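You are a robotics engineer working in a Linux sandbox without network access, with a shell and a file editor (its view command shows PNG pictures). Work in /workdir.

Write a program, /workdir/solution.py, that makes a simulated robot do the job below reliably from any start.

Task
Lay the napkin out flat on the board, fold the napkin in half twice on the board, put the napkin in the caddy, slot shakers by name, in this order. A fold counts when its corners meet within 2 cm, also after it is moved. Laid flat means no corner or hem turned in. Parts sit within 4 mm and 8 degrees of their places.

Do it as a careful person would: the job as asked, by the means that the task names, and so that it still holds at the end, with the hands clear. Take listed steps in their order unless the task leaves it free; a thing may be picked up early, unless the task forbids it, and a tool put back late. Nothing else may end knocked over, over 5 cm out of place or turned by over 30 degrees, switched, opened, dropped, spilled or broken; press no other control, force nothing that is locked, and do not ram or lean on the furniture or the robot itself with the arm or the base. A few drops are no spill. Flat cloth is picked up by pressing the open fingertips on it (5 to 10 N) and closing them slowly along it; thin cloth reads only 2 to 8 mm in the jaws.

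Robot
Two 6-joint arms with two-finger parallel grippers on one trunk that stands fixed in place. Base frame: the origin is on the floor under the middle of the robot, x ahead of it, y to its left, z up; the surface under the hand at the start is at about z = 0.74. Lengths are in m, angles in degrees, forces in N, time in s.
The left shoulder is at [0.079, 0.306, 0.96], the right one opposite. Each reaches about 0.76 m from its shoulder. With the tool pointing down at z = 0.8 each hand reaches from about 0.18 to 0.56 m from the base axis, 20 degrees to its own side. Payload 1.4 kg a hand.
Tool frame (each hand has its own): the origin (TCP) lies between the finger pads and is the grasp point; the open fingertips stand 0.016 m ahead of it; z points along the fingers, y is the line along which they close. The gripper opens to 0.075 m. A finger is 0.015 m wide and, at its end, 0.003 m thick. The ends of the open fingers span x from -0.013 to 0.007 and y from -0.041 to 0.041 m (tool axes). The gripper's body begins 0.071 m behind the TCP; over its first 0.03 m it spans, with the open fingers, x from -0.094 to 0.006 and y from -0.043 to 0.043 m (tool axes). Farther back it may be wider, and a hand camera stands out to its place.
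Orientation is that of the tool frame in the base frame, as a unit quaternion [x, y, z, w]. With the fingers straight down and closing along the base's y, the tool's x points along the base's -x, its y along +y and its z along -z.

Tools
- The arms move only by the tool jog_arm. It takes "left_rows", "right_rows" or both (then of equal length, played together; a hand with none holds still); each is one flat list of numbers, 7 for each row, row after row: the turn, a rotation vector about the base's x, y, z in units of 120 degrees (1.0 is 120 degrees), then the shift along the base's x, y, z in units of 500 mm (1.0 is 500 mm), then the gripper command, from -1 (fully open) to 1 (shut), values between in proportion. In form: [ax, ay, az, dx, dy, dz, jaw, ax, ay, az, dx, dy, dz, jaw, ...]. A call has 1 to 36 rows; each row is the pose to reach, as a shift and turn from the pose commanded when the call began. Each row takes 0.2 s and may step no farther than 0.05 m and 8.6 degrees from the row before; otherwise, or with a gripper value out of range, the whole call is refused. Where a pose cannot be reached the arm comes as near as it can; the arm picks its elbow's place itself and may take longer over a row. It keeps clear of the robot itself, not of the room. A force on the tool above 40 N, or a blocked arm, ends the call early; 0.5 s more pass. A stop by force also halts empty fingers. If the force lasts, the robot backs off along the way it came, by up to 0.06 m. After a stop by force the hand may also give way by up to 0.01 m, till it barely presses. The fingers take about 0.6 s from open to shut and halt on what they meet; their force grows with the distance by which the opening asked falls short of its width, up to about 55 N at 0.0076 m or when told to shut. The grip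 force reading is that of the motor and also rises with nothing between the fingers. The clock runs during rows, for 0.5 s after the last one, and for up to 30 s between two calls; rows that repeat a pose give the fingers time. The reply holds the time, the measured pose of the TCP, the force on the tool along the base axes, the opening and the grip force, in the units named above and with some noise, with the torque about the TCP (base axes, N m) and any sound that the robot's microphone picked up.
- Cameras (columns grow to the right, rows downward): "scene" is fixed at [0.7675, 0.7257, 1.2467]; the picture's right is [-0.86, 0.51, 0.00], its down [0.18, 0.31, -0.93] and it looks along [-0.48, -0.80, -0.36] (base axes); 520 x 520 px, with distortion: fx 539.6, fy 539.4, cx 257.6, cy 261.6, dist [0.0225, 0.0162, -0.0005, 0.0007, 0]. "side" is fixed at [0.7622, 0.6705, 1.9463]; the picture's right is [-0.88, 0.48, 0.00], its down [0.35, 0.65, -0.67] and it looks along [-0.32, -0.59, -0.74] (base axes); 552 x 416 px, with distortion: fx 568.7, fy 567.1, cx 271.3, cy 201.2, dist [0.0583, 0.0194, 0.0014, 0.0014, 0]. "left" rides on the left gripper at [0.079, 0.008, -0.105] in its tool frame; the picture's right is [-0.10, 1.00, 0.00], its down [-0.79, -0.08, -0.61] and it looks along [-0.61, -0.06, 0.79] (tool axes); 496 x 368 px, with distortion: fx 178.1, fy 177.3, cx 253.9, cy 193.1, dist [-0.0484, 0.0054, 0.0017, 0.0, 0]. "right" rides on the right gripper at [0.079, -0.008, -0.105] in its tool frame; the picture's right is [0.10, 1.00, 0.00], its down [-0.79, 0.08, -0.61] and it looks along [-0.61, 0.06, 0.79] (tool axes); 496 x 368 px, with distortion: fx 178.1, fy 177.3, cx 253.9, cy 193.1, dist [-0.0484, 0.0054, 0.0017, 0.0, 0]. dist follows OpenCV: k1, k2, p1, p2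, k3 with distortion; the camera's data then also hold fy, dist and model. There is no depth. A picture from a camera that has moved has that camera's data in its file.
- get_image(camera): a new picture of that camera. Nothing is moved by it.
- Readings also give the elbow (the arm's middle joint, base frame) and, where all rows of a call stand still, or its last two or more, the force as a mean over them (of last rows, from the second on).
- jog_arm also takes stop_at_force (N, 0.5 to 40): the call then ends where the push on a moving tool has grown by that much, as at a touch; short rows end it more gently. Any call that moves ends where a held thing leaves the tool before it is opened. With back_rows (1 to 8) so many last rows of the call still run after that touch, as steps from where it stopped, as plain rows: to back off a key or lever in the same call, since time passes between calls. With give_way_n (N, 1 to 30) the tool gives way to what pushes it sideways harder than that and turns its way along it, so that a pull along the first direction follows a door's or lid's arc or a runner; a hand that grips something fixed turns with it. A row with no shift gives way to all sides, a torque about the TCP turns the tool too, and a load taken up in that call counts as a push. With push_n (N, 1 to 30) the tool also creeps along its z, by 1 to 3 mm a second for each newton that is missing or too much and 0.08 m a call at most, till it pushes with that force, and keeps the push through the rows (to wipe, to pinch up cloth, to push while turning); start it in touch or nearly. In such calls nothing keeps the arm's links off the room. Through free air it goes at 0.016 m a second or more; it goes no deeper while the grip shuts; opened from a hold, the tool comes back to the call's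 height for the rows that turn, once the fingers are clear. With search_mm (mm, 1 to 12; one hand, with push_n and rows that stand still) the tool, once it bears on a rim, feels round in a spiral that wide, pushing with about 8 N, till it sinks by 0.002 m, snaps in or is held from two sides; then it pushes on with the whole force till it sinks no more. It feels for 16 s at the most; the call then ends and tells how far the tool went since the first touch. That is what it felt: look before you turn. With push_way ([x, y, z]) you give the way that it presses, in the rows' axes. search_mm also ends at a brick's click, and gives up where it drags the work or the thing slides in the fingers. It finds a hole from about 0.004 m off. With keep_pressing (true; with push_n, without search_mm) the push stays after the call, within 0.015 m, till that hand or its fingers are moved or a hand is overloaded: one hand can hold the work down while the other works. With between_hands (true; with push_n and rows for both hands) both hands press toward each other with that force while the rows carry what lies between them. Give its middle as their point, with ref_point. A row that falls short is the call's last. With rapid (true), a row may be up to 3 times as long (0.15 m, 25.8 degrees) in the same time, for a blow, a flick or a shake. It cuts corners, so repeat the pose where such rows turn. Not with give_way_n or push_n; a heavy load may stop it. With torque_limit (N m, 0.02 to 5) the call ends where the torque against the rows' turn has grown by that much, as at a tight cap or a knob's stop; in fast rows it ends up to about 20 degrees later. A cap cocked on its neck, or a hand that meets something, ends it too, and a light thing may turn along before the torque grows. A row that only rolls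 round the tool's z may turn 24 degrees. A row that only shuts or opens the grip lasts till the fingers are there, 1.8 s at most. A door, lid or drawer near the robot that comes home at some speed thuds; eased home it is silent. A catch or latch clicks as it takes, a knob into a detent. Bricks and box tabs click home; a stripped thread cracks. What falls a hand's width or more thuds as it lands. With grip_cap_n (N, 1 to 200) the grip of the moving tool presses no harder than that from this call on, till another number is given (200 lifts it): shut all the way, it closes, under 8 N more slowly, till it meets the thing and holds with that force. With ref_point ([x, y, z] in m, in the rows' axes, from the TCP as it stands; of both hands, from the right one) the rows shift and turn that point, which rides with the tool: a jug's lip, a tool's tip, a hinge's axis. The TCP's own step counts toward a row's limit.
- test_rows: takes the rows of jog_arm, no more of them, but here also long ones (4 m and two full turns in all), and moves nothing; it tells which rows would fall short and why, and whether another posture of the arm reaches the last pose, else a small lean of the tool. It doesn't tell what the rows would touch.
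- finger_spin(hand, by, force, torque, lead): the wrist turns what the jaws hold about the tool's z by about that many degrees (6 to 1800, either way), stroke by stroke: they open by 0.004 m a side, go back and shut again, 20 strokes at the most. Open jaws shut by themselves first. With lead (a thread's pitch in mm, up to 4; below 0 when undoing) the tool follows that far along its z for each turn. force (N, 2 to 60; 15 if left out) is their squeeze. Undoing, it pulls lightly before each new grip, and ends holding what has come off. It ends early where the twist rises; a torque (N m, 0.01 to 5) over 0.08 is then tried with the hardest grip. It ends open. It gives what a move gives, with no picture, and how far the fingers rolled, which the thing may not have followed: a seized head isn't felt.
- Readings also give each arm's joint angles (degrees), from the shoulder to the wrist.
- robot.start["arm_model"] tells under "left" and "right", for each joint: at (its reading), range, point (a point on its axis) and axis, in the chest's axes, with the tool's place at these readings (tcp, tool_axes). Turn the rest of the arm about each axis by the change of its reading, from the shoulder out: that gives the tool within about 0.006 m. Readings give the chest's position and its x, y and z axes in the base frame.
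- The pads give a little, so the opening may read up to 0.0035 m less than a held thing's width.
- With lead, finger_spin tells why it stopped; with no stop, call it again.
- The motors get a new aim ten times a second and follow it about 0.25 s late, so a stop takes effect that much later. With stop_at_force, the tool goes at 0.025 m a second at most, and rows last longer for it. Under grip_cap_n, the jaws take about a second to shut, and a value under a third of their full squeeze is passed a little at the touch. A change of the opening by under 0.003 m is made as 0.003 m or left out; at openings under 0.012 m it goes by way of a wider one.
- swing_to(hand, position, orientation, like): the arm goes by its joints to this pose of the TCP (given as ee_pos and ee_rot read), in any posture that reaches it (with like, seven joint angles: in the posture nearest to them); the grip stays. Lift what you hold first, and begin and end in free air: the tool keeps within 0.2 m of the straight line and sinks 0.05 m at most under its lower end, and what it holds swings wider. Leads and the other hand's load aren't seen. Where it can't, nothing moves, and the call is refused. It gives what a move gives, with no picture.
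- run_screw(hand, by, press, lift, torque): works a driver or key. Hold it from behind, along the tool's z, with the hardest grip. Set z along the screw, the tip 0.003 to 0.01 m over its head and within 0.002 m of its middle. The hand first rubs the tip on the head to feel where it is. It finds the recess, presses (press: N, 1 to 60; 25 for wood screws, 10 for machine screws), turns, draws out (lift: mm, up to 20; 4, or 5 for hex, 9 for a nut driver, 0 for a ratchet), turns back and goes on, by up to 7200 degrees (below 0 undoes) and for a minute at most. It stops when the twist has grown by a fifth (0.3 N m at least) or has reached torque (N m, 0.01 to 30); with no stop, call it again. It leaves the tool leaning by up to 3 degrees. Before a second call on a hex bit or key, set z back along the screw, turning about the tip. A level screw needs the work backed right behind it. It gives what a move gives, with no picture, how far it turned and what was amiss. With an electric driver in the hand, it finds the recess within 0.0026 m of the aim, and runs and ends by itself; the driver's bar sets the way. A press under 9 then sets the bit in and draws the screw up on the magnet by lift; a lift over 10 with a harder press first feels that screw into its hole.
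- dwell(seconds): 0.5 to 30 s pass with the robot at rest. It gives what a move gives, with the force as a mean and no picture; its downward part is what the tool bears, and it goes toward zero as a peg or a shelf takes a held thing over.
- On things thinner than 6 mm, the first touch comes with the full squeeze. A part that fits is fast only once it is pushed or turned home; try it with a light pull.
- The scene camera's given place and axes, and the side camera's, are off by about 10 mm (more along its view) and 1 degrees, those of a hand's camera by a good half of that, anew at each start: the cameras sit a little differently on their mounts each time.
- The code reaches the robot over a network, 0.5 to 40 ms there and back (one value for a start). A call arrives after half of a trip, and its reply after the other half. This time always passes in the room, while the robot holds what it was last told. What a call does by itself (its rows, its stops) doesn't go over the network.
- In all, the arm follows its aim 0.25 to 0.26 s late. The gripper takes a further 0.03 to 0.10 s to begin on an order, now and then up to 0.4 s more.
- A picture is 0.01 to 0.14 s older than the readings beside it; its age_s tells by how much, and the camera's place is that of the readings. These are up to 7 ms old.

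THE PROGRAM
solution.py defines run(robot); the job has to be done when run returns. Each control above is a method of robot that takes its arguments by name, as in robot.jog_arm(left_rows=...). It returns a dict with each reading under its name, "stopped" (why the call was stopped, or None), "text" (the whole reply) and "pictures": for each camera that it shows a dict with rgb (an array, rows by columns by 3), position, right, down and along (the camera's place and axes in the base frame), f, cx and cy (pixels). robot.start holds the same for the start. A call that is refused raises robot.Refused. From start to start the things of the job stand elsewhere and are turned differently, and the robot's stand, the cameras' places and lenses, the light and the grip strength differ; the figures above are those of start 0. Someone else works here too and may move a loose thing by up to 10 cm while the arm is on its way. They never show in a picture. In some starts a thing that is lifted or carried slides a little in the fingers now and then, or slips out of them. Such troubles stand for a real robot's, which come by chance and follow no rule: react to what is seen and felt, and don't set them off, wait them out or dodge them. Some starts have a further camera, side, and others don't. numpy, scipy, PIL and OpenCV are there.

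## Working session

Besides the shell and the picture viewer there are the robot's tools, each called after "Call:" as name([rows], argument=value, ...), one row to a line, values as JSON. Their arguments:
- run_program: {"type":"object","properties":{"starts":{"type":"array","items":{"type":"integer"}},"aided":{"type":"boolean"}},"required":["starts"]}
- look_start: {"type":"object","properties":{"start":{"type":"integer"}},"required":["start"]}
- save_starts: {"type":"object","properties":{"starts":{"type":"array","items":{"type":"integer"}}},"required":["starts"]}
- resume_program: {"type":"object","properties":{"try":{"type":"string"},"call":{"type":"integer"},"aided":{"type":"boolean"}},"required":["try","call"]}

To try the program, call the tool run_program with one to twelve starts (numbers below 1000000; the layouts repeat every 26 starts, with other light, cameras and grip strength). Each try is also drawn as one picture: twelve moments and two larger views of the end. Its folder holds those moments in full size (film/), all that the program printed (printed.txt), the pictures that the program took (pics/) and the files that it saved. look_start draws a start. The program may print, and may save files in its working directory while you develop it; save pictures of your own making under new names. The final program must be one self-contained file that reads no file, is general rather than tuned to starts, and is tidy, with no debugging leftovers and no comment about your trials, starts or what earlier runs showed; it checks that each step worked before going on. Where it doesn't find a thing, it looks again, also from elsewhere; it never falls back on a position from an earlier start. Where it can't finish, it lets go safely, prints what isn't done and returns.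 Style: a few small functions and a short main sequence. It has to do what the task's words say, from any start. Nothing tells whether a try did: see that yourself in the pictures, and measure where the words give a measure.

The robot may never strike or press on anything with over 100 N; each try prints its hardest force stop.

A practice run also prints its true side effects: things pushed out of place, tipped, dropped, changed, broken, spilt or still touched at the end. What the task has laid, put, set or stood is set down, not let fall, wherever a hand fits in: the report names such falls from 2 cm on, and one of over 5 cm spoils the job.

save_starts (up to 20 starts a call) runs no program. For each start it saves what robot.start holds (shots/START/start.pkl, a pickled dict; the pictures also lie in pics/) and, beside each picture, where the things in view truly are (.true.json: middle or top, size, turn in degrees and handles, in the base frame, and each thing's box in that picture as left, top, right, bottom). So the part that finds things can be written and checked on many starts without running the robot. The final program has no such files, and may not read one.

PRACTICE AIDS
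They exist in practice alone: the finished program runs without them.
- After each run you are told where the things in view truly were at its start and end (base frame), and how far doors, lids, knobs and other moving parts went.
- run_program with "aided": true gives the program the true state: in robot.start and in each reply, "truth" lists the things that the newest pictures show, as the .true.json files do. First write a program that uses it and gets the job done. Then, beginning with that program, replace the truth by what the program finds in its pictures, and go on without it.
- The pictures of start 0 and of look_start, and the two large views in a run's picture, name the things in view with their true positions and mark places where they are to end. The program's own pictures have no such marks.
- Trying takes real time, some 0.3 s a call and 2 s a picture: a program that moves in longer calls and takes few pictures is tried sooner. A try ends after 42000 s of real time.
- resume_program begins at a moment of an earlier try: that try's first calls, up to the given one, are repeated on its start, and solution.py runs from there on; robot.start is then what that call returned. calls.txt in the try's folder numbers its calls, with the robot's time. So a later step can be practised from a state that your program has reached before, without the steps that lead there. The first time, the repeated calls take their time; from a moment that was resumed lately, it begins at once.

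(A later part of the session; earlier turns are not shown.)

```bash
cd /workdir; cat parts/60_cloth.py parts/62_folds.py
```

```text
# ---------------------------------------------------------------- handling the napkin

SOFT_CORNERS = np.array([0, 0.025, 0, 0.02])       # the weave lets two opposite corners tuck under more easily


def pressing(newtons):
    return {"push_n": newtons, "push_way": [0, 0, -1]}


class Pinch:
    """Two places for the open fingertips; `share` is how much of the way between them the first finger goes."""

    def __init__(self, first, second, facing, share=0.5):
        self.first, self.tilt = first, 0
        self.middle, self.across = (first + second) / 2, unit((second - first) * [1, 1, 0])
        self.bite, self.slope = np.linalg.norm(second - first), np.arcsin(unit(second - first)[2])
        self.heading = facing + wrap(heading_of(self.across) + 90 - facing, 180)
        self.drift = (share - 0.5) * self.across

    def pose(self, rig, hand):
        """The most upright pose for this pinch that the arm reaches."""
        slide = 0.00025 * direction(self.heading)           # how far pressed fingers slide for each degree of tilt
        poses = [leaned(tool_pose(self.middle - more * slide, self.heading, self.tilt + more), self.slope * np.cross(self.across, UP))
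                 for more in range(0, 48 - self.tilt, 3)]
        return next((T for T in poses if rig.reaches(hand, T) and rig.reaches(hand, shifted(T, 0.04 * UP))),
                    rig.eased(hand, poses[0]))

    def rows(self, openings):
        """Rows in which the jaws go through these openings while the fingers keep to their shares."""
        return [(np.r_[self.drift * (openings[0] - opening), 0, 0, 0], opening) for opening in openings[1:]]


def hem_pinch(hem, outward, depth, facing, slope=0.004):
    """One finger holds the cloth down; the other, on the bare board, pushes all layers of the hem up to it."""
    return Pinch(hem - depth * outward + slope * UP, hem + 0.012 * outward, facing, share=0)


def pleat(corner, inward, facing, inset, bite):
    """Both fingers, on the bare board beside a corner, push its two hems together."""
    middle, across = corner + inset * inward, np.cross(inward, UP)
    return Pinch(middle - bite / 2 * across, middle + bite / 2 * across, facing)


def level(rig, hands, rows=10):
    """Presses the open fingertips down and rocks each hand toward its finger that bears nothing yet."""
    rig.grip({hand: rig.openings[hand] for hand in hands}, rows=rows, **pressing(9))
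    axes = {hand: rig.read_pose(hand)[:3, 0] for hand in hands}
    gains, before = np.ones(len(axes)), 0
    for _ in range(7):
        torques = np.array([axis @ rig.reading[hand + "_torque"] for hand, axis in axes.items()])
        rocked(rig, axes)
        if np.abs(torques).max() < 0.05:
            break
        gains, before = np.where(torques * before < 0, 0.6, 1) * gains, torques
        rocks = gains * np.clip(0.11 * torques, -0.022, 0.022)
        rig.jog({hand: [(np.r_[0, 0, 0, rock * axes[hand]], rig.openings[hand])] * 2 for hand, rock in zip(axes, rocks)}, **pressing(9))


def pick_up(rig, pinches, height=0.024):
    """Presses the fingertips on the cloth and closes them; returns whether every hand holds some."""
    board = board_top(rig)
    poses = {hand: pinch.pose(rig, hand) for hand, pinch in pinches.items()}
    rig.openings.update({hand: pinch.bite for hand, pinch in pinches.items()})
    if rig.travel({hand: shifted(T, 0.05 * UP) for hand, T in poses.items()}):
        return False
    views = [rig.look(hand) for hand in pinches]
    above = {hand: shifted(board_top(rig) @ np.linalg.inv(board) @ T, 0.013 * UP) for hand, T in poses.items()}
    if rig.go(above, 0.1):
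        return False
    rig.settle(above)
    level(rig, pinches)
    steps = np.r_[np.linspace(1, 0, int(max(pinch.bite for pinch in pinches.values()) / 0.0042) + 1), 0, 0, 0]
    if rig.jog({hand: pinch.rows(pinch.bite * steps) for hand, pinch in pinches.items()}, **pressing(7)):
        rig.grip(dict.fromkeys(pinches, 0.0), rows=3)
    rig.jog({hand: [(np.r_[0.01 * k * UP, 0, 0, 0], 0.0) for k in (1, 2)] for hand in pinches})
    rig.rise(pinches, BOARD_Z + height, 0.05)
    rig.busy |= set(pinches)
    return holds_cloth(rig, pinches)


def holds_cloth(rig, hands):
    return all(0.0006 < rig.gap(hand) < 0.01 for hand in hands)


def let_go(rig, pinches, height=CLEAR_Z):
    """Brings what the hands still hold down to the board, opens the jaws the way they closed and lifts them away."""
    high = [hand for hand in pinches if holds_cloth(rig, [hand]) and rig.tip(hand)[2] > BOARD_Z + 0.045]
    if high:
        rig.go({hand: shifted(rig.tool(hand), onto_board(rig, rig.tip(hand), 0.03) + 0.012 * UP - rig.tip(hand)) for hand in high}, 0.1)
    shut = {hand: pinch for hand, pinch in pinches.items() if rig.openings[hand] == 0}
    if shut:
        rig.jog({hand: pinch.rows(np.r_[0, np.linspace(0.013, pinch.bite, 5), pinch.bite]) for hand, pinch in shut.items()})
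    rig.rise(pinches, height, 0.1)
    rig.busy -= set(pinches)


def onto_board(rig, point, margin):
    """The nearest point of the board's top that keeps this margin to its edges."""
    board, play = board_top(rig), BOARD_SIZE[:2] / 2 - margin
    return apply(board, [*np.clip(apply(np.linalg.inv(board), at_height(point, BOARD_Z))[:2], -play, play), 0])


def all_on_board(rig, points, margin):
    return all(np.linalg.norm(onto_board(rig, point, margin) - point) < 1e-4 for point in points)


def place_on_board(rig, size, wished):
    """The frame of the place nearest to `wished` where a cloth of this size lies well on the board."""
    return pose(onto_board(rig, wished, np.divide(size, 2) + 0.016), board_top(rig)[:3, :3])


def stroke(rig, start, end):
    """Presses the shut fingertips on the cloth and slides it over the board."""
    hand = min(HANDS, key=lambda hand: max(rig.distance(hand, start), rig.distance(hand, end)))
    far = max(start, end, key=lambda point: rig.distance(hand, point))
    heading = 0 if rig.distance(hand, far) < 0.58 else rig.bearing(hand, far) - 90 * side_of(hand)
    above = {hand: shifted(rig.eased(hand, tool_pose(far + 0.015 * UP, heading)), start - far)}
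    rig.openings[hand] = 0.0
    if not rig.travel(above):
        rig.settle(above, 0.002)
        rig.grip({hand: 0.0}, rows=8, **pressing(5))
        for share in (1, 0.7):
            if rig.go({hand: shifted(rig.tool(hand), share * (end - rig.tip(hand)) * [1, 1, 0])}, 0.06, **pressing(3)):
                break
    rig.rise([hand], BOARD_Z + 0.03, 0.08)


def draw_corners_out(rig, napkin):
    """Draws each corner that needs it to its place on the board, the farthest first; returns the napkin as it then lies."""
    waiting = np.ones(4)
    for _ in range(4):
        place = place_on_board(rig, NAPKIN_SIDE + 0.01, (0.42, 0))
        local = apply(np.linalg.inv(place), napkin.corners) * CORNER_SIGNS
        missing = waiting * np.linalg.norm(np.maximum(NAPKIN_SIDE / 2 - local[:, :2], 0), axis=1)
        k = missing.argmax()
        if missing[k] < 0.009:
            break
        start = onto_board(rig, napkin.corners[k] + 0.016 * napkin.inward(k), 0.008)
        stroke(rig, start, apply(place, CORNER_SIGNS[k] * (NAPKIN_SIDE / 2 - 0.01)))
        napkin, waiting[k] = see_napkin(rig), 0
    return napkin


def unroll_corner(rig, napkin, k):
    """Slides the cloth inward from beside a corner, so that what is tucked under there rolls out."""
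    hems = [unit(napkin.corners[(k + step) % 4] - napkin.corners[k]) for step in (1, -1)]
    way = unit((napkin.shortfalls()[[k, k - 1]] + 0.015) @ hems)
    start = napkin.corners[k] + 0.035 * (hems[0] + hems[1]) + 0.02 * way
    stroke(rig, start, start + 0.09 * way)


def lay_flat(rig):
    """Spreads the napkin by its corners till it lies flat; returns it as it lies."""
    napkin, unrolled = see_napkin(rig), np.zeros(4)
    for attempt in range(10):
        napkin = draw_corners_out(rig, napkin)
        if napkin.is_flat() and all_on_board(rig, napkin.corners, 0.006):
            return napkin
        if napkin.area > 0.8 or attempt > 1:
            k = np.argmax(napkin.flaws() + SOFT_CORNERS - 0.012 * unrolled)
            unroll_corner(rig, napkin, k)
            napkin, unrolled[k] = see_napkin(rig), unrolled[k] + 1
    raise Unfinished("the napkin does not lie flat")


# ---------------------------------------------------------------- folding

HEM_X = 0.255                                      # a hem nearer to the robot than this is hard to pinch
# The way of the held hem, ahead and up from where it is to end: the cloth hangs free, then its lower half is laid down.
HANGING = np.array([-0.09, 0, 0.335])
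LANDING = np.array([[-0.065, 0, 0.3], [0.005, 0, 0.255], [0.07, 0, 0.195], [0.145, 0, 0.125]])
TURNED_BACK = np.array([0.1, 0, 0.1])
LOWERING = np.array([[[0.07, 0, 0.082], [0.038, 0, 0.058]], [[0.015, 0, 0.03], [0, 0, 0.012]]])
FLIP_HEIGHT = 0.115
FLIP_SPAN = 0.135                                  # between the fingertips that hold an end of the doubled napkin
FLIP_AIM = (0.022, -0.015)                         # where the near fingertips end, from the corner below them
BRUSH = 0.03
FLIP_REACH = 0.66                                  # how far from its base a leaning hand can still hold a corner


def push_away(rig, napkin):
    """Slides the flat napkin till both hands have room at its near hem, clear of the shakers; returns it as it lies."""
    for _ in range(3):
        short = HEM_X - napkin.corners[1:3, 0].min()
        if short < 0.01:
            break
        step = np.array([short + 0.01, board_top(rig)[1, 3] + 0.142 - napkin.corners[1, 1], 0])
        start = onto_board(rig, napkin.side_middle(3) - 0.07 * AHEAD, short + 0.03)
        stroke(rig, start, start + step)
        napkin = see_napkin(rig)
    return napkin


def hem_frame(left, right):
    """The frame at the middle of a near hem, from its corners."""
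    return pose((left + right) / 2, yawed(heading_of(left - right) - 90))


def grips_at(rig, frame, tips):
    """The hands as they are turned now, in the axes of this frame, with their fingertips at these points of it."""
    turns = {hand: frame[:3, :3].T @ rig.tool(hand)[:3, :3] for hand in tips}
    return {hand: pose(tips[hand] - R @ TIP, R) for hand, R in turns.items()}


def paths_through(stations):
    """The hands' paths through stations, each a frame and the two hands' poses in it."""
    return {hand: [frame @ grips[hand] for frame, grips in stations] for hand in HANDS}


def move_hem(rig, stations, speed, taut=None):
    if rig.go(paths_through(stations), speed, taut) or not holds_cloth(rig, HANDS):
        raise Unfinished("the napkin was lost while it was being folded")


def lower_half(rig, hands):
    """That part of the held napkin which lies on the board."""
    below = napkin_on_board(rig, [rig.look(hand) for hand in hands])
    if below is None:
        raise Unfinished("the lower half of the napkin is not to be seen")
    return below


def lower_hem(rig):
    below = lower_half(rig, HANDS)
    return hem_frame(below.farthest(direction(135)), below.farthest(direction(-135)))


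def drape(rig, grips):
    """Lets the held napkin hang and lays its lower half well on the board; returns the frame of that half's hem."""
    middle = board_top(rig)[:3, 3]
    wished = at_height([max(middle[0] - 0.129, 0.345), middle[1] - 0.01], BOARD_Z)
    place, way_up = wished.copy(), []
    for _ in range(3):
        move_hem(rig, [(pose(place + step), grips) for step in (*way_up, HANGING, *LANDING, TURNED_BACK)], 0.1, LEFT)
        hem = lower_hem(rig)
        astray = hem[1, 3] - wished[1]
        log("astray", round(astray * 1000))
        if abs(astray) < 0.028:
            break
        place[1], way_up = place[1] - astray, [np.array([0.08, 0, 0.17]), np.array([0.01, 0, 0.26])]
    return hem


def eased_grips(rig, grips):
    """The grips moved toward each other till the hem between them is just slack."""
    wished = np.linalg.norm(apply(grips["left"], TIP) - apply(grips["right"], TIP))
    closer = max(wished - np.linalg.norm(rig.tip("left") - rig.tip("right")), 0) + 0.003
    log("slack1", round(closer * 1000))
    return {hand: shifted(T, -side_of(hand) * closer / 2 * LEFT) for hand, T in grips.items()}


def first_fold(rig, napkin, depth):
    """Lifts the flat napkin by its near corners and lays it down doubled; returns whether it stayed in the hands."""
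    left, right = napkin.corners[1:3]
    hem = hem_frame(left, right)
    # The weave gives differently at the two corners: the left is pushed in along its diagonal, the right pleated.
    pinches = {"left": hem_pinch(left, hem[:3, :3] @ direction(135), depth, 45, 0),
               "right": pleat(right, hem[:3, :3] @ direction(45), 45, 0.012, 0.045)}
    try:
        if not pick_up(rig, pinches):
            return False
        grips = grips_at(rig, hem, {"left": [0.66 * depth, 0.161 - 0.7 * depth, 0], "right": [0.0045, -0.148, 0]})
        move_hem(rig, [(hem @ pose([0.04, 0, 0.17]), grips)], 0.1)
        hem = drape(rig, grips)
        grips = eased_grips(rig, grips)
        move_hem(rig, [(hem @ pose(step), grips) for step in LOWERING[0]], 0.06, LEFT)
        hem = lower_hem(rig)
        move_hem(rig, [(hem @ pose(step), grips) for step in LOWERING[1]], 0.06)
        rig.settle({hand: hem @ pose(LOWERING[1, 1]) @ T for hand, T in grips.items()}, 0.002, tries=1); probe("placed")
    except Unfinished as trouble:
        log("TROUBLE", trouble); probe("lost")
        return False
    finally:
        let_go(rig, pinches)
    return True


def fold_once(rig):
    """Lays the napkin flat and folds it in half, open toward the robot; returns it as it lies."""
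    for depth in (0.027, 0.033, 0.027, 0.036, 0.03, 0.036):
        if first_fold(rig, push_away(rig, lay_flat(rig)), depth):
            TAG[0] = "strip"; strip = see_napkin(rig); result(rig, "strip")
            if strip.measures(NAPKIN_SIDE / 2, NAPKIN_SIDE):
                return strip
    raise Unfinished("the napkin is not folded in half")


class Flip:
    """Turning one end of the doubled napkin over onto the other like a page; `side` is 1 to the left, -1 to the right."""

    def __init__(self, rig, strip):
        self.rig, self.pinches = rig, {}
        self.side = -1 if rig.distance("right", strip.corners[1]) < 0.69 else 1; log("side", self.side)
        self.near, self.far = HANDS[::self.side]
        self.corners = strip.corners[[1, 0] if self.side < 0 else [2, 3]]
        self.yaw = hem_frame(strip.corners[:2].mean(0), strip.corners[2:].mean(0))[:3, :3]

    def step(self, ahead, along, up):
        return np.array([ahead, self.side * along, up])

    def near_grip(self, turned, lean, toward=25):
        """The near hand about its fingertips; it turns so that the held corner ends up pointing outward."""
        upright = tool_pose(np.zeros(3), self.side * (90 * turned - 45))
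        return leaned(upright, np.radians(lean) * np.cross(direction(-self.side * toward), UP))

    def move(self, steps, far_tip, speed, taut=None):
        """Takes the held end through steps of (frame, share of the near hand's turn, of the far one's)."""
        for lean in (32, 39, 46):
            stations = [(frame, {self.near: self.near_grip(near_turned, lean),
                                 self.far: tool_pose(far_tip, self.side * (45 - 75 * far_turned))})
                        for frame, near_turned, far_turned in steps]
            if self.rig.have_room(paths_through(stations), taut):
                break
            log("no room at", lean)
        move_hem(self.rig, stations, speed, taut)

    def take_open_corner(self, depth):
        """Pinches the open corner and lifts it a little; returns whether both layers came along."""
        rig, hand, outward = self.rig, self.near, self.yaw @ unit(self.step(-1, -1, 0))
        self.pinches[hand] = hem_pinch(self.corners[0], outward, depth, -45 * self.side, 0.002)
        if not pick_up(rig, self.pinches, 0.012):
            return False
        low, spot = rig.tool(hand), at_height(rig.tip(hand), BOARD_Z); probe("heldA")
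        rig.go({hand: shifted(low, 0.038 * UP - 0.03 * outward)}, 0.08); TAG[0] = "peek"
        seen = napkin_on_board(rig, [rig.look(hand)])
        both = seen is not None and (seen.farthest(outward) - spot) @ outward < -0.014; both = peeked(rig, hand, seen, spot, outward, both)
        rig.go({hand: pose(spot + 0.012 * UP, self.yaw) @ self.near_grip(0, 32) if both else low}, 0.1)
        return both and holds_cloth(rig, [hand])

    def take_closed_corner(self):
        """Takes the other corner of that end; returns whether it is held."""
        rig, hand, outward = self.rig, self.far, self.yaw @ unit(self.step(1, -1, 0))
        for depth in (0.027, 0.031, 0.035):
            rig.travel({hand: shifted(hem_pinch(self.corners[1], outward, depth, 45 * self.side).pose(rig, hand), 0.07 * UP)})
            seen = napkin_on_board(rig, [rig.look(hand)])
            if seen and np.linalg.norm(seen.farthest(outward) - self.corners[1]) < 0.045:
                self.corners[1] = seen.farthest(outward)
            pinch = {hand: hem_pinch(self.corners[1], outward, depth, 45 * self.side, 0.002)}
            if pick_up(rig, pinch, 0.012):
                self.pinches.update(pinch)
                return True
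            let_go(rig, pinch)
        return False

    def pull(self, start):
        """How far the cloth has to be drawn back for the far hand to reach the end of the flip."""
        def fits(pull):
            fold = apply(start, pull + self.step(-0.055, 0.07, 0))
            return not pull.any() or fold[0] > 0.255 and all_on_board(self.rig, [fold], 0.005)

        def overreach(pull):
            end = apply(start, pull + self.step(FLIP_SPAN, 0.215, 0))
            return max(self.rig.distance(self.far, end) - FLIP_REACH, 0) + 0.1 * np.linalg.norm(pull)

        pulls = (self.step(-x, -y, 0) for x in np.arange(0, 0.061, 0.01) for y in np.arange(0, 0.121, 0.01))
        return min(filter(fits, pulls), key=overreach)

    def lift(self):
        """Lifts the held end, with the hem between the hands taut, till it has just tipped toward the other end."""
        start = pose(at_height(self.rig.tip(self.near), BOARD_Z), self.yaw)
        lead, pull = self.side * apply(np.linalg.inv(start), self.rig.tip(self.far))[1], self.pull(start); log("span", mm(apply(np.linalg.inv(start), self.rig.tip(self.far))), "pull", mm(pull))
        steps = [(0.035 * UP, 0, 0), (0.075 * UP, 0.45, 0), (pull + FLIP_HEIGHT * UP, 1, 0), (pull + self.step(0, 0.06, FLIP_HEIGHT), 1, 0.3)]
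        self.move([(start @ pose(step), *turned) for step, *turned in steps],
                  self.step(FLIP_SPAN, np.clip(lead - 0.012, -0.03, 0), 0.005), 0.1)

    def lower_end(self):
        """The frame at the open corner of the end that lies on the board."""
        below = lower_half(self.rig, [self.near])
        corner, closed = (below.farthest(self.yaw @ self.step(x, 1, 0)) for x in (-1, 1))
        hem = below.outline[np.abs(np.linalg.norm(below.outline - corner, axis=1) - 0.06) < 0.04]
        hem = hem[np.abs((hem - corner) @ unit(closed - corner)) < 0.02]
        yaws = [heading_of(closed - corner)] + ([heading_of(fit_line(hem)) + 90] if len(hem) > 30 else []); log("end yaws", np.round(wrap(np.array(yaws), 180)))
        return pose(corner, yawed(np.clip(np.mean(wrap(np.array(yaws), 180)), -20, 20)))

    def lay_over(self):
        """Carries the held end over to the other one; returns the frame in which the near hand is to end."""
        def above(short, height):
            return end @ pose(self.step(FLIP_AIM[0], FLIP_AIM[1] - short, height))

        end, far_tip = self.lower_end(), FLIP_SPAN * AHEAD
        self.move([(above(0.1, FLIP_HEIGHT), 1, 0.7), (above(0.07, 0.097), 1, 1), (above(0.04, 0.065), 1, 1)], far_tip, 0.1, end[:3, 0]); probe("mid")
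        corner = lower_half(self.rig, [self.near]).farthest(end[:3, :3] @ self.step(-1, 1, 0)); log("lower", mm(end[:3, 3] - board_top(self.rig)[:3, 3]), mm(corner - end[:3, 3]))
        if np.linalg.norm(corner - end[:3, 3]) < 0.03:
            end[:3, 3] = corner
        self.move([(above(0.015, 0.04), 1, 1), (above(0, 0.022), 1, 1)], far_tip, 0.07, end[:3, 0]); probe("low")
        return above(0, 0.018)

    def release(self, end):
        """The far hand brushes its corner out and leaves; the near one opens leaning and draws back along its fingers."""
        rig, near, far = self.rig, self.near, self.far
        rig.grip({far: 0.03}, rows=4)
        height = BOARD_Z + 0.015 * (1 + abs(rig.tool(far)[2, 1]))
        rig.go({far: shifted(rig.tool(far), self.step(0.01, BRUSH, height - rig.tip(far)[2]))}, 0.08)
        rig.go({far: [shifted(rig.tool(far), self.step(*step)) for step in ((0, 0, 0.045), (0.02, -0.13, 0.11))]}); probe("freeE"); relook(rig, near)
        down = rig.eased(near, end @ self.near_grip(1, 45, 45))
        rig.go({near: down}, 0.05)
        rig.settle({near: down}, tries=2); probe("downA"); snap2("downA", near)
        rig.grip({near: 0.03}, rows=4); probe("opened")
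        rig.go({near: shifted(down, -0.05 * down[:3, 2])}, 0.08)


def second_fold(rig, strip, depth):
    """Folds the doubled napkin over; returns the way in which its closed corner then points, or None if it was not picked up."""
    flip = Flip(rig, strip)
    if not all_on_board(rig, flip.corners, 0.015):
        step = max((onto_board(rig, corner, 0.032) - corner for corner in flip.corners), key=np.linalg.norm)
        start = strip.middle + unit(step) * [0.045, 0.09, 0]
        stroke(rig, start, start + step); log("slid", mm(step))
        return None
    try:
        if not flip.take_open_corner(depth) or not flip.take_closed_corner():
            return None
        probe("heldE")
        flip.lift(); probe("top2"); snap2("top2", flip.near)
        flip.release(flip.lay_over())
    finally:
        let_go(rig, flip.pinches)
    return -45 * flip.side


def fold_again(rig, strip):
    """Folds the doubled napkin in half once more; returns it as it lies and the heading of its closed corner."""
    for depth in (0.03, 0.034, 0.03, 0.038, 0.034, 0.042):
        closed = second_fold(rig, strip, depth)
        TAG[0] = "square" if closed else "again"; strip = see_napkin(rig); result(rig, TAG[0])
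        if closed and strip.measures(NAPKIN_SIDE / 2, NAPKIN_SIDE / 2):
            return strip, closed + strip.yaw
        if closed:
            break
    raise Unfinished("the napkin is not folded twice")


# ---------------------------------------------------------------- putting the napkin away

def in_compartment(rig, points, margin):
    local = apply(np.linalg.inv(compartment(rig)), points)
    return (np.abs(local[..., :2]) < COMPARTMENT_SIZE / 2 - margin).all()


def swivel(rig, napkin, goal, angle):
    """Presses the open fingertips on the folded napkin, slides it to this place and turns it there."""
    shares = np.linspace(0, 1, 4 * (int(abs(angle) / 32) + 1) + 1)
    path = [napkin.middle + min(3 * share, 1) * (goal - napkin.middle) for share in shares]
    hand = rig.nearer(goal)
    headings = rig.bearing(hand, goal) + angle * (shares - 0.5)
    tilt = next((tilt for tilt in range(0, 36, 4) if all(
        rig.reaches(hand, tool_pose(point + 0.01 * UP, heading, tilt)) for point, heading in zip(path, headings))), 36)
    rig.openings[hand] = 0.06; log("swivel", hand, round(angle), "tilt", tilt)
    above = {hand: tool_pose(path[0] + 0.02 * UP, headings[0], tilt)}
    if not rig.travel(above):
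        rig.settle(above, 0.002)
        for k in range(1, len(shares), 4):
            level(rig, [hand], 10 if k == 1 else 3)
            R, height = rig.tool(hand)[:3, :3], rig.tip(hand)[2]
            turns = [yawed(heading - heading_of(-R[:, 0])) @ R for heading in headings[k:k + 4]]
            rig.go({hand: [pose(at_height(point, height) - R @ TIP, R) for point, R in zip(path[k:], turns)]}, 0.06, **pressing(7))
    rig.rise([hand], BOARD_Z + 0.04, 0.08); log("turned by", round(heading_of(-rig.tool(hand)[:3, 0]) - headings[0]))


def turn_to_caddy(rig, napkin, closed):
    """Turns the folded napkin till its closed corner points to the caddy; returns it and that corner's heading."""
    for _ in range(3):
        angle = wrap(-85 - closed)
        if abs(angle) < 35:
            break
        swivel(rig, napkin, onto_board(rig, compartment(rig)[:3, 3] + 0.04 * AHEAD, 0.12), angle)
        TAG[0] = "swivelled"; napkin = see_napkin(rig); result(rig, "swivelled")
        closed += 0.9 * angle
        closed += wrap(napkin.yaw + 45 - closed, 90); log("closed", round(closed), "truly", closed_truly(rig))
    return napkin, closed


def draw_into_caddy(rig, napkin, closed):
    """Takes the folded napkin by its closed corner and draws it low over the rim into the caddy."""
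    inside, outward = compartment(rig), direction(closed)
    corner = napkin.farthest(outward)
    hand = min(HANDS, key=lambda hand: max(rig.distance(hand, corner), rig.distance(hand, inside[:3, 3])))
    pinches = {hand: hem_pinch(corner, outward, 0.04, 0, 0.002)}
    try:
        if pick_up(rig, pinches, 0.022):
            probe("heldC")
            tip = rig.tip(hand)
            way = direction(heading_of(inside[:3, 3] - tip))
            end, R = inside[:3, 3] + 0.083 * way, yawed(wrap(heading_of(way) - closed)) @ rig.tool(hand)[:3, :3]
            path = [at_height(tip + share * (end - tip), z) for share, z in ((0.15, 0.795), (0.8, 0.795), (1, 0.762))]
            rig.go({hand: [pose(point - R @ TIP, R) for point in path]}, 0.07); probe("carried")
            rig.grip({hand: 0.026}, rows=4)
    finally:
        let_go(rig, pinches)


def put_in_caddy(rig, napkin, closed):
    napkin, closed = turn_to_caddy(rig, napkin, closed)
    for _ in range(4):
        if in_compartment(rig, napkin.middle, 0.03):
            stroke(rig, at_height(napkin.middle, BOARD_Z), at_height(compartment(rig)[:3, 3], BOARD_Z))
        else:
            draw_into_caddy(rig, napkin, closed)
        napkin = see_napkin_at_caddy(rig); result(rig, "caddy")
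        if in_compartment(rig, napkin.outline, -0.012):
            return
        closed += wrap(napkin.yaw + 45 - closed, 90)
    raise Unfinished("the napkin is not in the caddy")
```

```bash
cd /workdir; cat parts/90_main.py dev/debug.py exp/base.py exp/wrap.py exp/r4.py exp/s1.py; cat tmp/rep.py
```

```text
# ---------------------------------------------------------------- the job

def clear_hands(rig):
    """Opens the hands and takes them away from everything."""
    rig.grip(dict.fromkeys(HANDS, 0.045), rows=3)
    rig.busy.clear()
    rig.travel({})


def run(robot):
    rig = Rig(robot)
    steps = ["lay the napkin flat and fold it", "fold it again", "put it in the caddy", "slot the shakers"]
    try:
        survey(rig)
        strip = fold_once(rig)
        steps.pop(0)
        napkin, closed = fold_again(rig, strip)
        steps.pop(0)
        put_in_caddy(rig, napkin, closed)
        steps.pop(0)
        slot_shakers(rig)
    except (Unfinished, robot.Refused) as trouble:
        print(f"Stopped because {trouble}. Not done: {'; '.join(steps)}.")
    clear_hands(rig)


# ---- development only
import pickle, os, time, sys, traceback
np.set_printoptions(suppress=True, linewidth=200, precision=3)
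class Spy:
    def __init__(s, robot):
        s.r, s.start, s.Refused, s.n = robot, robot.start, robot.Refused, 0
        s.truth = robot.start.get("truth"); s.calls = []; s.t = 0; s.boards = [t for t in s.truth or [] if t["name"] == "board"]
    def __getattr__(s, name):
        def call(**kw):
            if s.t > CAP[0] or time.time() > WALL[0]: raise TimeoutError("cap")
            r = getattr(s.r, name)(**kw); s.n += 1; s.t = r.get("t", s.t)
            if r.get("truth"): s.truth = r["truth"]
            s.boards = s.boards or [t for t in s.truth or [] if t["name"] == "board"]
            if r.get("stopped"): log("STOPPED", r["stopped"])
            for k in r:
                if "out of reach" in k or "short" in k: log(k, r[k])
            s.calls.append((name, kw, {k: v for k, v in r.items() if k != "pictures"}))
            return r
        return call
SPY = [None]; CAP = [1500]; WALL = [time.time() + 1e5]
def log(*a):
    with open("log.txt", "a") as f: print("[%d %.0fs]" % (SPY[0].n, SPY[0].t), *a, file=f)
def truth(name, key="centre"):
    v = np.array([t[key] for t in SPY[0].truth if t["name"] == name and key in t][0])
    if RIG and key in ("centre", "top", "own_corners", "corners"):
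        b = [t for t in SPY[0].boards if "yaw" in t][0]
        v = apply(RIG[0].world.frame("board") @ np.linalg.inv(pose([*b.get("top", b.get("centre"))[:2], TABLE_Z], turn(np.radians(b["yaw"] + 90) * UP))), v)
    return v
RIG = []; LIGHT = [None]
def snap(tag, cams=("scene",)):
    for c in cams:
        if c in ("side",) and c not in SIDE: continue
        im = SPY[0].get_image(camera=c)["pictures"][c]["rgb"]
        cv2.imwrite("s%03d_%s_%s.png" % (SPY[0].n, tag, c), im[..., ::-1])
    t = [t for t in SPY[0].truth or [] if t["name"] == "napkin"]
    if t: log("snap", tag, t[0]["own_corners"], {k: v for k, v in t[0].items() if k not in ("own_corners", "corners", "name")})
SIDE = ["side"]
def keep(tag, obj):
    pickle.dump(obj.__dict__ if isinstance(obj, View) else obj, open("k%03d_%s.pkl" % (SPY[0].n, tag), "wb"))
def checkpoint(rig, **extra):
    pickle.dump(({k: v for k, v in rig.__dict__.items() if k not in ("robot", "world")}, rig.world.state, rig.world.covariance, dict(extra, start=LIGHT[0], boards=SPY[0].boards)), open("cp%03d.pkl" % SPY[0].n, "wb"))
    log("checkpoint")
def restore(robot, path, start):
    class R0: pass
    d, state, covariance, extra = pickle.load(open(path, "rb"))
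    r0 = R0(); r0.start = extra.get("start") or pickle.load(open("/workdir/shots/%d/start.pkl" % start, "rb")); LIGHT[0] = dict(r0.start, pictures={})
    rig = Rig(r0); rig.world.state, rig.world.covariance = state, covariance
    if extra.get("boards"): SPY[0].boards = extra["boards"]
    rig.__dict__.update(d); rig.robot = robot
    RIG[:] = [rig]
    if 'left_ee_pos' in robot.start: rig.reading = robot.start
    return rig, extra
def run(robot):
    SPY[0] = Spy(robot); LIGHT[0] = dict(robot.start, pictures={})
    try: experiment(SPY[0])
    except Exception: log(traceback.format_exc())
    finally: pickle.dump(SPY[0].calls, open("calls.pkl", "wb"))
X, Y = np.eye(3)[:2]
START = int(os.getcwd().split("start")[-1].split("_")[0]) if "start" in os.getcwd() else 0
def state(rig, tag, cams=()):
    for c in cams or ("scene",):
        im = SPY[0].get_image(camera=c)["pictures"][c]["rgb"]
        if cams: cv2.imwrite("s%03d_%s_%s.png" % (SPY[0].n, tag, c), im[..., ::-1])
    C = truth("napkin", "own_corners"); B = truth("board", "top")
    d = lambda i, j: int(round(1000 * np.linalg.norm(C[i] - C[j])))
    log("@" + tag, ((C - B) * 1000).round().astype(int).tolist(), "sides", [d(0, 1), d(1, 2), d(2, 3), d(3, 0)], "diag", [d(0, 2), d(1, 3)],
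        "open", truth("napkin", "lies_open"), "top", int(1000 * (truth("napkin", "top_z") - BOARD_Z)))
    return C
def resumed(robot, run, k):
    import glob
    return restore(robot, sorted(glob.glob("/workdir/runs/%s_start%d/cp*.pkl" % (run, START)))[k], START)[0]
def variant():
    L = open("/workdir/tmp/queue.txt").read().split("\n"); open("/workdir/tmp/queue.txt", "w").write("\n".join(L[1:]))
    log("variant", L[0]); return eval("dict(" + L[0] + ")")
def spread(C):
    return int(1000 * max(np.linalg.norm(a - b) for a in C for b in C))

def truth_now(rig):
    SPY[0].get_image(camera="scene"); return truth("napkin", "own_corners")
def pairs(rig, tag):
    """corners relative to the board, in the order far-left, near-left, near-right, far-right of the flat napkin"""
    C = truth_now(rig)[[1, 2, 3, 0]]; D = ((C - board_top(rig)[:3, 3]) * 1000).round().astype(int)
    log("#" + tag, D.tolist(), "L", (D[0] - D[1]).tolist(), "R", (D[3] - D[2]).tolist(), "spread", spread(C)); return C
AID = [True]
def note(rig, tag, views, napkin=None, point=None):
    C = None
    line = ""
    if SPY[0].truth:
        C = truth("napkin", "own_corners"); B = board_top(rig)[:3, 3]
        err = [int(1000 * np.linalg.norm((C - p)[:, :2], axis=1).min()) for p in napkin.corners] if napkin else None
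        line = "z%s open %.2f err %s" % (((C - B)[:, 2] * 1000).round().astype(int), truth("napkin", "lies_open"), np.array(err))
    if napkin: log("@" + tag[:6], line, "A%.2f" % napkin.area, (napkin.sides() * 1000).astype(int), "b%s" % np.array([int(1000 * napkin.bluntness(k)) for k in range(4)]))
    pickle.dump(dict(views=[dict(v.__dict__, rgb=v.rgb.astype(np.float16), free=v.free.astype(np.uint8)) for v in views], state=rig.world.state, C=C, open=truth("napkin", "lies_open") if C is not None else 0), open("k%03d_%s.pkl" % (SPY[0].n, tag), "wb"))
    z = BOARD_Z if point is None else point[2]
    g = Grid(board_top(rig)[:3, 3] if point is None else point, (0.44, 0.44) if point is None else (0.3, 0.3), 0.001); P = [g.picture(v, z + 0.002) for v in views]
    w = [s * (1e-6 + np.exp(-np.linalg.norm(g.xy - v.place[:2] - [0.05, 0], axis=-1) / 0.01 + 20)) for (c, s), v in zip(P, views)]
    im = np.clip(sum(c * k[..., None] for (c, s), k in zip(P, w)) / (sum(w)[..., None] + 1e-12), 0, 255).astype(np.uint8)[..., ::-1].copy()
    for c in [] if C is None else C: cv2.circle(im, tuple(int(k) for k in g.cell(c)[::-1]), 4, (0, 255, 0), 1)
    for c in napkin.corners if napkin else []: cv2.circle(im, tuple(int(k) for k in g.cell(c)[::-1]), 2, (255, 255, 0), -1)
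    cv2.imwrite("s%03d_%s.png" % (SPY[0].n, tag), im[::-1, ::-1]); checkpoint(rig)
TAG = ["start"]
_nob = napkin_on_board
def napkin_on_board(rig, views):
    n = _nob(rig, views); RIG[:] = [rig]; note(rig, TAG[0], views, n); return n
_pick_up = pick_up
ROCK = []
def rocked(rig, axes): ROCK.append([round(float(a @ rig.reading[h + "_torque"]) * 100) for h, a in axes.items()] + [round(rig.reading[h + "_contact_force"][2]) for h in axes])
def pick_up(rig, pinches, *a, **k):
    ROCK[:] = []; ok = _pick_up(rig, pinches, *a, **k); log("rock", np.array(ROCK).T.tolist())
    log("pick", ok, [(h[0], "t%d" % round(np.degrees(np.arccos(-p.pose(rig, h)[2, 2]))), ((rig.tip(h) - p.middle - p.drift * p.bite)[:2] * 1000).round().astype(int).tolist(), rig.gap(h)) for h, p in pinches.items()])
    return ok
def tagged(name):
    f = globals()[name]
    def g(*a, **k):
        TAG[0] = name[:11]; return f(*a, **k)
    globals()[name] = g
for name in ("draw_corners_out", "unroll_corner", "first_fold", "push_away", "second_fold"): tagged(name)

def peeked(rig, hand, seen, spot, outward, both):
    snap2("peek", hand); C = truth("napkin", "own_corners"); near = np.argsort(np.linalg.norm((C - spot)[:, :2], axis=1))[:2]
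    really = (C[near, 2] - BOARD_Z).min() > 0.025
    log("peek", both, really, seen and round(1000 * (seen.farthest(outward) - spot) @ outward), mm(C[near] - rig.tip(hand)), rig.gap(hand)); return really
def closed_truly(rig):
    return round(heading_of(truth("napkin") - truth("napkin", "own_corners").mean(0)))
def mm(v): return (np.asarray(v) * 1000).round().astype(int).tolist()
def snap2(tag, cam="scene"):
    im = SPY[0].get_image(camera=cam)["pictures"][cam]
    if cam != "scene":
        return cv2.imwrite("s%03d_%s.png" % (SPY[0].n, tag), cv2.resize(im["rgb"][10:330, 94:414], (440, 440))[..., ::-1])
    v = View(im); u = v.project(truth("napkin", "own_corners").mean(0) + 0.02 * UP).astype(int)
    a = np.pad(im["rgb"], ((120, 120), (120, 120), (0, 0)))[u[1]:u[1] + 240, u[0]:u[0] + 240]
    if a.size: cv2.imwrite("s%03d_%s.png" % (SPY[0].n, tag), cv2.resize(a, (440, 440))[..., ::-1])
def probe(tag):
    rig = RIG[0]; snap2("p" + tag); C = truth("napkin", "own_corners"); B = board_top(rig)[:3, 3]
    log("#" + tag, ((C - B) * 1000).round().astype(int).tolist(), "tips", [((rig.tip(h) - B) * 1000).round().astype(int).tolist() for h in HANDS], [rig.gap(h) for h in HANDS]); return C
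def result(rig, tag):
    C = truth_now(rig); D = ((C - board_top(rig)[:3, 3]) * 1000).round().astype(int)
    order = min(([0, 1, 2, 3], [0, 3, 1, 2], [0, 2, 1, 3]), key=lambda o: np.linalg.norm(D[o[0]] - D[o[1]]) + np.linalg.norm(D[o[2]] - D[o[3]]))
    log("=" + tag, D.tolist(), "pairs", [(D[order[k]] - D[order[k + 1]]).tolist() for k in (0, 2)], "spread", spread(C), "open", truth("napkin", "lies_open"), "top", int(1000 * (truth("napkin", "top_z") - BOARD_Z)))

def shaker_truth(rig):
    SPY[0].get_image(camera="scene"); return {t["name"].split()[0]: t for t in SPY[0].truth if t["name"].endswith("shaker")}
def in_caddy(p):
    c = [t for t in SPY[0].truth + SPY[0].start.get("truth", []) if t["name"] == "caddy"][0]; o = np.array(c["top"]) + [0.036, 0, -0.006] if "top" in c else np.array(c["centre"]) - [0, 0, 0.015]
    return np.array(p) - o
def held_truth():
    S = [t for t in SPY[0].truth if t["name"].endswith("shaker")]
    t = max(S, key=lambda t: t["centre"][2]) if HELD[0] is None else ([t for t in S if t["name"].startswith(HELD[0])] or [None])[0]
    return t and (t["name"][:3], (in_caddy(t["centre"]) * 1000).round().astype(int).tolist(), t["tilt"])
HELD = [None]
def aligned(rig, hand, miss):
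    if SPY[0].truth: log("  miss", (miss * 1000).round(1), "true", held_truth(), "gap", rig.gap(hand))
def pressed(rig, hand, h):
    snap2("pressed", hand)
    if SPY[0].truth: log("  pressed %.1f" % (h * 1000), "true", held_truth(), "F", rig.reading[hand + "_contact_force"])
def taken(rig, hand, tilt, name):
    HELD[0] = name; log("taken", hand, tilt, name, hand and rig.gap(hand), hand and hand in rig.loads and (rig.loads[hand][8:].mean(0) * 1000).round(1)); checkpoint(rig)
_look = Rig.look
def look(self, hand, rough=False):
    v = _look(self, hand, rough)
    if any(n > 25 and f < 0.3 * n for f, n in v.edge_counts.values()): log("few edges", {k: (int(a), int(b)) for k, (a, b) in v.edge_counts.items()})
    if TAG[0] == "shakers":
        pickle.dump(dict(view=dict(v.__dict__, rgb=v.rgb.astype(np.float16), free=v.free.astype(np.uint8)), state=self.world.state, hand=hand, truth=SPY[0].truth, load=self.loads.get(hand)), open("v%03d.pkl" % SPY[0].n, "wb"))
    return v
Rig.look = look
_cbp = cap_by_parallax
def cap_by_parallax(views, near):
    r = _cbp(views, near); log("  cap", None if r is None else ((r - near) * 1000).round(1), None if r is None else round(r[2], 3)); return r
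def stage(rig, name, f, *a):
    try: return f(rig, *a)
    except Unfinished as e: log("UNFINISHED", name, e)
def saved_napkin(rig, run, call):
    import glob
    views = []
    for d in pickle.load(open(glob.glob("/workdir/runs/%s_start%d/k%03d_*.pkl" % (run, START, call))[0], "rb"))["views"]:
        v = View.__new__(View); v.__dict__.update(d, rgb=d["rgb"].astype(np.float32), free=d["free"].astype(np.float32)); views.append(v)
    return _nob(rig, views)
def at_call(robot, run, call):
    rig = restore(robot, "/workdir/runs/%s_start%d/cp%03d.pkl" % (run, START, call), START)[0]; log("clock", time.strftime("%H:%M:%S")); return rig
def relook(rig, hand):
    try: napkin_on_board(rig, [rig.look(hand)])
    except Exception as e: log("relook", e)
VARIANTS = [dict(FLIP_SPAN=0.138, BRUSH=0.03), dict(FLIP_SPAN=0.128, BRUSH=0.03), dict(FLIP_SPAN=0.138, BRUSH=0.0)]
def clock(): log("clock", time.strftime("%H:%M:%S"), round(time.process_time()))
def experiment(robot):
    V = VARIANTS[START % 3]; log("V", V); globals().update(V); CAP[0] = 800; WALL[0] = time.time() + 85 * 60; clock()
    rig = Rig(robot); survey(rig); RIG[:] = [rig]
    n = fold_once(rig); clock()
    try: n, closed = fold_again(rig, n)
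    finally: clock()
    if spread(truth("napkin", "own_corners")) > 70: return
    TAG[0] = "carry"; put_in_caddy(rig, n, closed)
    log("in caddy", mm(apply(np.linalg.inv(compartment(rig)), truth_now(rig)))); clock()
fold_experiment = experiment
LYING = [False]
def probe_shaker(rig, hand, tag):
    if HELD[0] and SPY[0].truth and LYING[0]:
        snap2("q" + tag, hand); t = [t for t in SPY[0].truth if t["name"].startswith(HELD[0])]
        if t: log("  " + tag, HELD[0], mm(apply(np.linalg.inv(rig.tool(hand)), truth(t[0]["name"]))), "z", t[0]["centre"][2], "tilt", t[0].get("tilt"), "tip", mm(rig.tip(hand)), "gap", rig.gap(hand), rig.reading[hand + "_contact_force"])
_best_lying = best_lying
def best_lying(views, middle, reach, name, step, avoided=()):
    found = _best_lying(views, middle, reach, name, step, avoided)
    t = [t for t in SPY[0].truth if t["name"].startswith(name)]
    if t and t[0].get("tilt", 0) > 60:
        c = truth(t[0]["name"]); log("  truly", mm(c), t[0]["yaw"] + 90, t[0]["tilt"])
        if (found is None or np.linalg.norm((middle_of(found) - c)[:2]) > 0.03) and np.linalg.norm((c - middle)[:2]) < reach and all(np.linalg.norm((c - p)[:2]) > 0.08 for p in avoided):
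            log("  LYING MISSED"); axis = direction(t[0]["yaw"] + 90); found = Shaker(c + 0.038 * axis, axis, [name])
    return found
_move_lying, _move_standing = move_lying, move_standing
def move_lying(rig, shaker):
    HELD[0] = shaker.names[0]; LYING[0] = True; return _move_lying(rig, shaker)
def move_standing(*a):
    LYING[0] = False; return _move_standing(*a)
DROPS = {}
_carry = carry
def carry(rig, hand, target, height):
    drop = DROPS.get(HELD[0])
    if drop and not LYING[0] and holds_shaker(rig, hand) and (drop[0] != "board" or all_on_board(rig, [at_height(rig.tip(hand), BOARD_Z)], 0)):
        del DROPS[HELD[0]]; T = rig.tool(hand); step = np.zeros(3)
        if drop[0] == "table":
            rig.rise([hand], 0.92); step = board_top(rig)[:3, 3] + drop[1] - T[:3, 3]; step[2] = -0.01; rig.go({hand: shifted(T, step + 0.09 * UP)})
        rig.go({hand: shifted(T, step + 0.025 * UP)}, 0.08)
        rig.go({hand: pose(T[:3, 3] + step + 0.012 * UP, turn(np.radians(32) * unit(np.cross(direction(drop[2]), UP))) @ T[:3, :3])})
        rig.grip({hand: 0.07}, rows=1); rig.grip({hand: 0.07}, rows=4); rig.rise([hand], CLEAR_Z); log("DROPPED", HELD[0], drop); return False
    return _carry(rig, hand, target, height)
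def dump(rig):
    n = see_napkin(rig); goal = apply(compartment(rig), [-0.02, 0, 0])
    hand = min(HANDS, key=lambda hand: max(rig.distance(hand, n.middle), rig.distance(hand, goal)))
    for k in range(3):
        p = at_height(n.middle + [0.02 * k, 0, 0], BOARD_Z + 0.01); pinches = {hand: Pinch(p - 0.034 * LEFT, p + 0.034 * LEFT, 0)}
        pick_up(rig, pinches, 0.05)
        if rig.gap(hand) > 0.0006: break
        let_go(rig, pinches)
    rig.go({hand: [tool_pose(at_height(p, z), 0) for p, z in ((p, 0.99), (goal - [0.03, 0.03, 0], 0.99), (goal - [0.03, 0.03, 0], 0.9), (goal, 0.79))]}, 0.15)
    rig.grip({hand: 0.05}, rows=4); rig.rise([hand], CLEAR_Z + 0.03); rig.busy.clear(); snap2("dumped")
SHAKES = {1: {}, 21: {}, 12: {}, 5: {}, 15: {}, 14: {},
          13: dict(garlic=("table", [-0.02, 0.5, 0], 30)), 7: dict(garlic=("stand", 0, 0), chili=("board", 0, 40)), 2: dict(cheese=("stand", 0, -60), garlic=("board", 0, -30)),
          10: dict(garlic=("table", [0.14, 0.28, 0], 20), fennel=("board", 0, 0)), 9: dict(basil=("stand", 0, 60), fennel=("stand", 0, -20)), 23: dict(garlic=("table", [0.05, 0.5, 0], -50), basil=("stand", 0, 0))}
def experiment(robot):
    if not 3172 <= START < 3198: return fold_experiment(robot)
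    DROPS.update(SHAKES[START % 26]); globals()["SHAKER_GRIP"] = 45 if START % 2 else 30; CAP[0] = 800; WALL[0] = time.time() + 80 * 60; log("V", DROPS, SHAKER_GRIP, time.strftime("%H:%M:%S"))
    rig = Rig(robot); survey(rig); RIG[:] = [rig]
    dump(rig); TAG[0] = "shakers"; log("clock", time.strftime("%H:%M:%S"))
    stage(rig, "shakers", slot_shakers); log("clock", time.strftime("%H:%M:%S"))
import sys,glob,cv2,numpy as np,re
# usage: rep.py run 'logregex' 'pat,pat' width rows_per_start(last n pictures) [starts]
run,rx,pats,w=sys.argv[1],sys.argv[2],sys.argv[3],int(sys.argv[4]); per=int(sys.argv[5]) if len(sys.argv)>5 else 1
ds=sorted((d for r in run.split(',') for d in glob.glob('/workdir/runs/%s_*'%r)),key=lambda d:(d.split('/')[-1][:3],int(d.split('start')[-1])))
if len(sys.argv)>6: ds=[d for d in ds if d.split('start')[-1] in sys.argv[6].split(',')]
rows=[]
for d in ds:
    s=d.split('start')[-1]
    if rx:
        for l in open(d+'/log.txt'):
            if re.search(rx,l): print(s,re.sub(r', ',',',l.rstrip().split('] ',1)[-1])[:210])
    ims=[]
    for p in pats.split(',') if pats else []:
        fs=sorted(glob.glob(d+'/s[0-9]*_'+p+'.png')); im=cv2.imread(fs[-1]) if fs else np.zeros((w,w,3),np.uint8)
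        im=cv2.resize(im,(w,w),interpolation=cv2.INTER_AREA); cv2.putText(im,s+' '+p,(3,12),0,0.42,(0,255,255),1); ims.append(im)
    if ims: rows.append(np.hstack(ims))
if rows:
    while len(rows)%per: rows.append(rows[0]*0)
    cv2.imwrite('/workdir/tmp/m.png',np.vstack([np.hstack(rows[i:i+per]) for i in range(0,len(rows),per)]))
```

```bash
cd /workdir; python3 tmp/rep.py 118,119 'clock' '' 100 | awk '{s[$1]=s[$1]" "$3"/"$4} END{for(k in s) print k, s[k]}' | sort; for d in runs/118_* runs/119_*; do echo $d $(tail -1 $d/calls.txt | cut -c1-40); done
```

```text
3149  16:42:54/1 17:27:25/37 17:38:31/43 17:46:19/46
3150  16:42:42/1 17:03:47/22 17:22:08/30 17:31:58/33
3158  16:42:42/1 17:02:09/22 17:21:23/31 17:30:50/33
3159  16:41:39/0 17:03:06/21 17:23:29/28
3160  16:41:42/1 =/fold_once(rig);
3173  16:50:07/ 17:05:05/
3184  16:49:48/ 17:09:42/
3198  15:35:02/0 15:50:50/19 16:01:13/27 16:07:26/30
3199  15:35:01/1 15:56:49/26 16:04:30/32
3200  15:35:48/1 15:48:45/18 16:12:26/38 16:19:03/40
3203  16:42:50/1 17:04:00/22 17:24:11/34 17:32:19/36
3204  15:35:52/1 15:51:46/20 16:03:26/28 16:12:53/31
3205  15:35:03/0 15:47:18/15 15:56:17/22 16:10:03/26
3206  16:41:36/1 17:07:14/26 17:22:32/33 17:33:30/36
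3207  15:35:52/1 15:53:11/21 16:13:48/40 16:19:56/42
3208  15:35:03/0 =/fold_once(rig);
3209  16:42:46/1 =/fold_once(rig);
3213  15:35:50/1 15:51:50/20 16:04:00/33
3214  15:35:50/0 15:46:45/14 15:56:38/20 16:06:35/23
3215  15:35:49/1 15:51:42/21 16:02:24/29 16:11:18/32
3217  15:35:01/0 15:50:51/19 16:00:29/25 16:15:37/29
3219  16:42:45/1 17:03:43/22 17:23:04/29 17:37:23/33
3220  15:35:03/0 15:50:55/19 16:02:10/25 16:12:15/28
3221  16:41:41/1 17:05:47/23 17:23:06/31 17:35:55/33
runs/118_start3198 250 327.5 s get_image
runs/118_start3199 255 359.9 s jog_arm
runs/118_start3200 309 420.7 s get_image
runs/118_start3204 259 350.8 s get_image
runs/118_start3205 232 295.2 s get_image
runs/118_start3207 356 467.8 s get_image
runs/118_start3208 536 804.3 s jog_arm
runs/118_start3213 249 341.4 s get_image
runs/118_start3214 213 276.7 s get_image
runs/118_start3215 252 349.5 s get_image
runs/118_start3217 286 381.9 s get_image
runs/118_start3220 258 340.1 s get_image
runs/119_start3149 415 568.6 s get_image
runs/119_start3150 291 369.7 s get_image
runs/119_start3158 257 344.1 s get_image
runs/119_start3159 235 307.1 s jog_arm
runs/119_start3160 503 652.2 s get_image
runs/119_start3173 290 355.7 s get_image
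runs/119_start3184 327 402.3 s get_image
runs/119_start3203 281 376.4 s get_image
runs/119_start3206 320 413.9 s get_image
runs/119_start3209 531 777.7 s get_image
runs/119_start3219 306 401.0 s get_image
runs/119_start3221 302 397.2 s get_image
```

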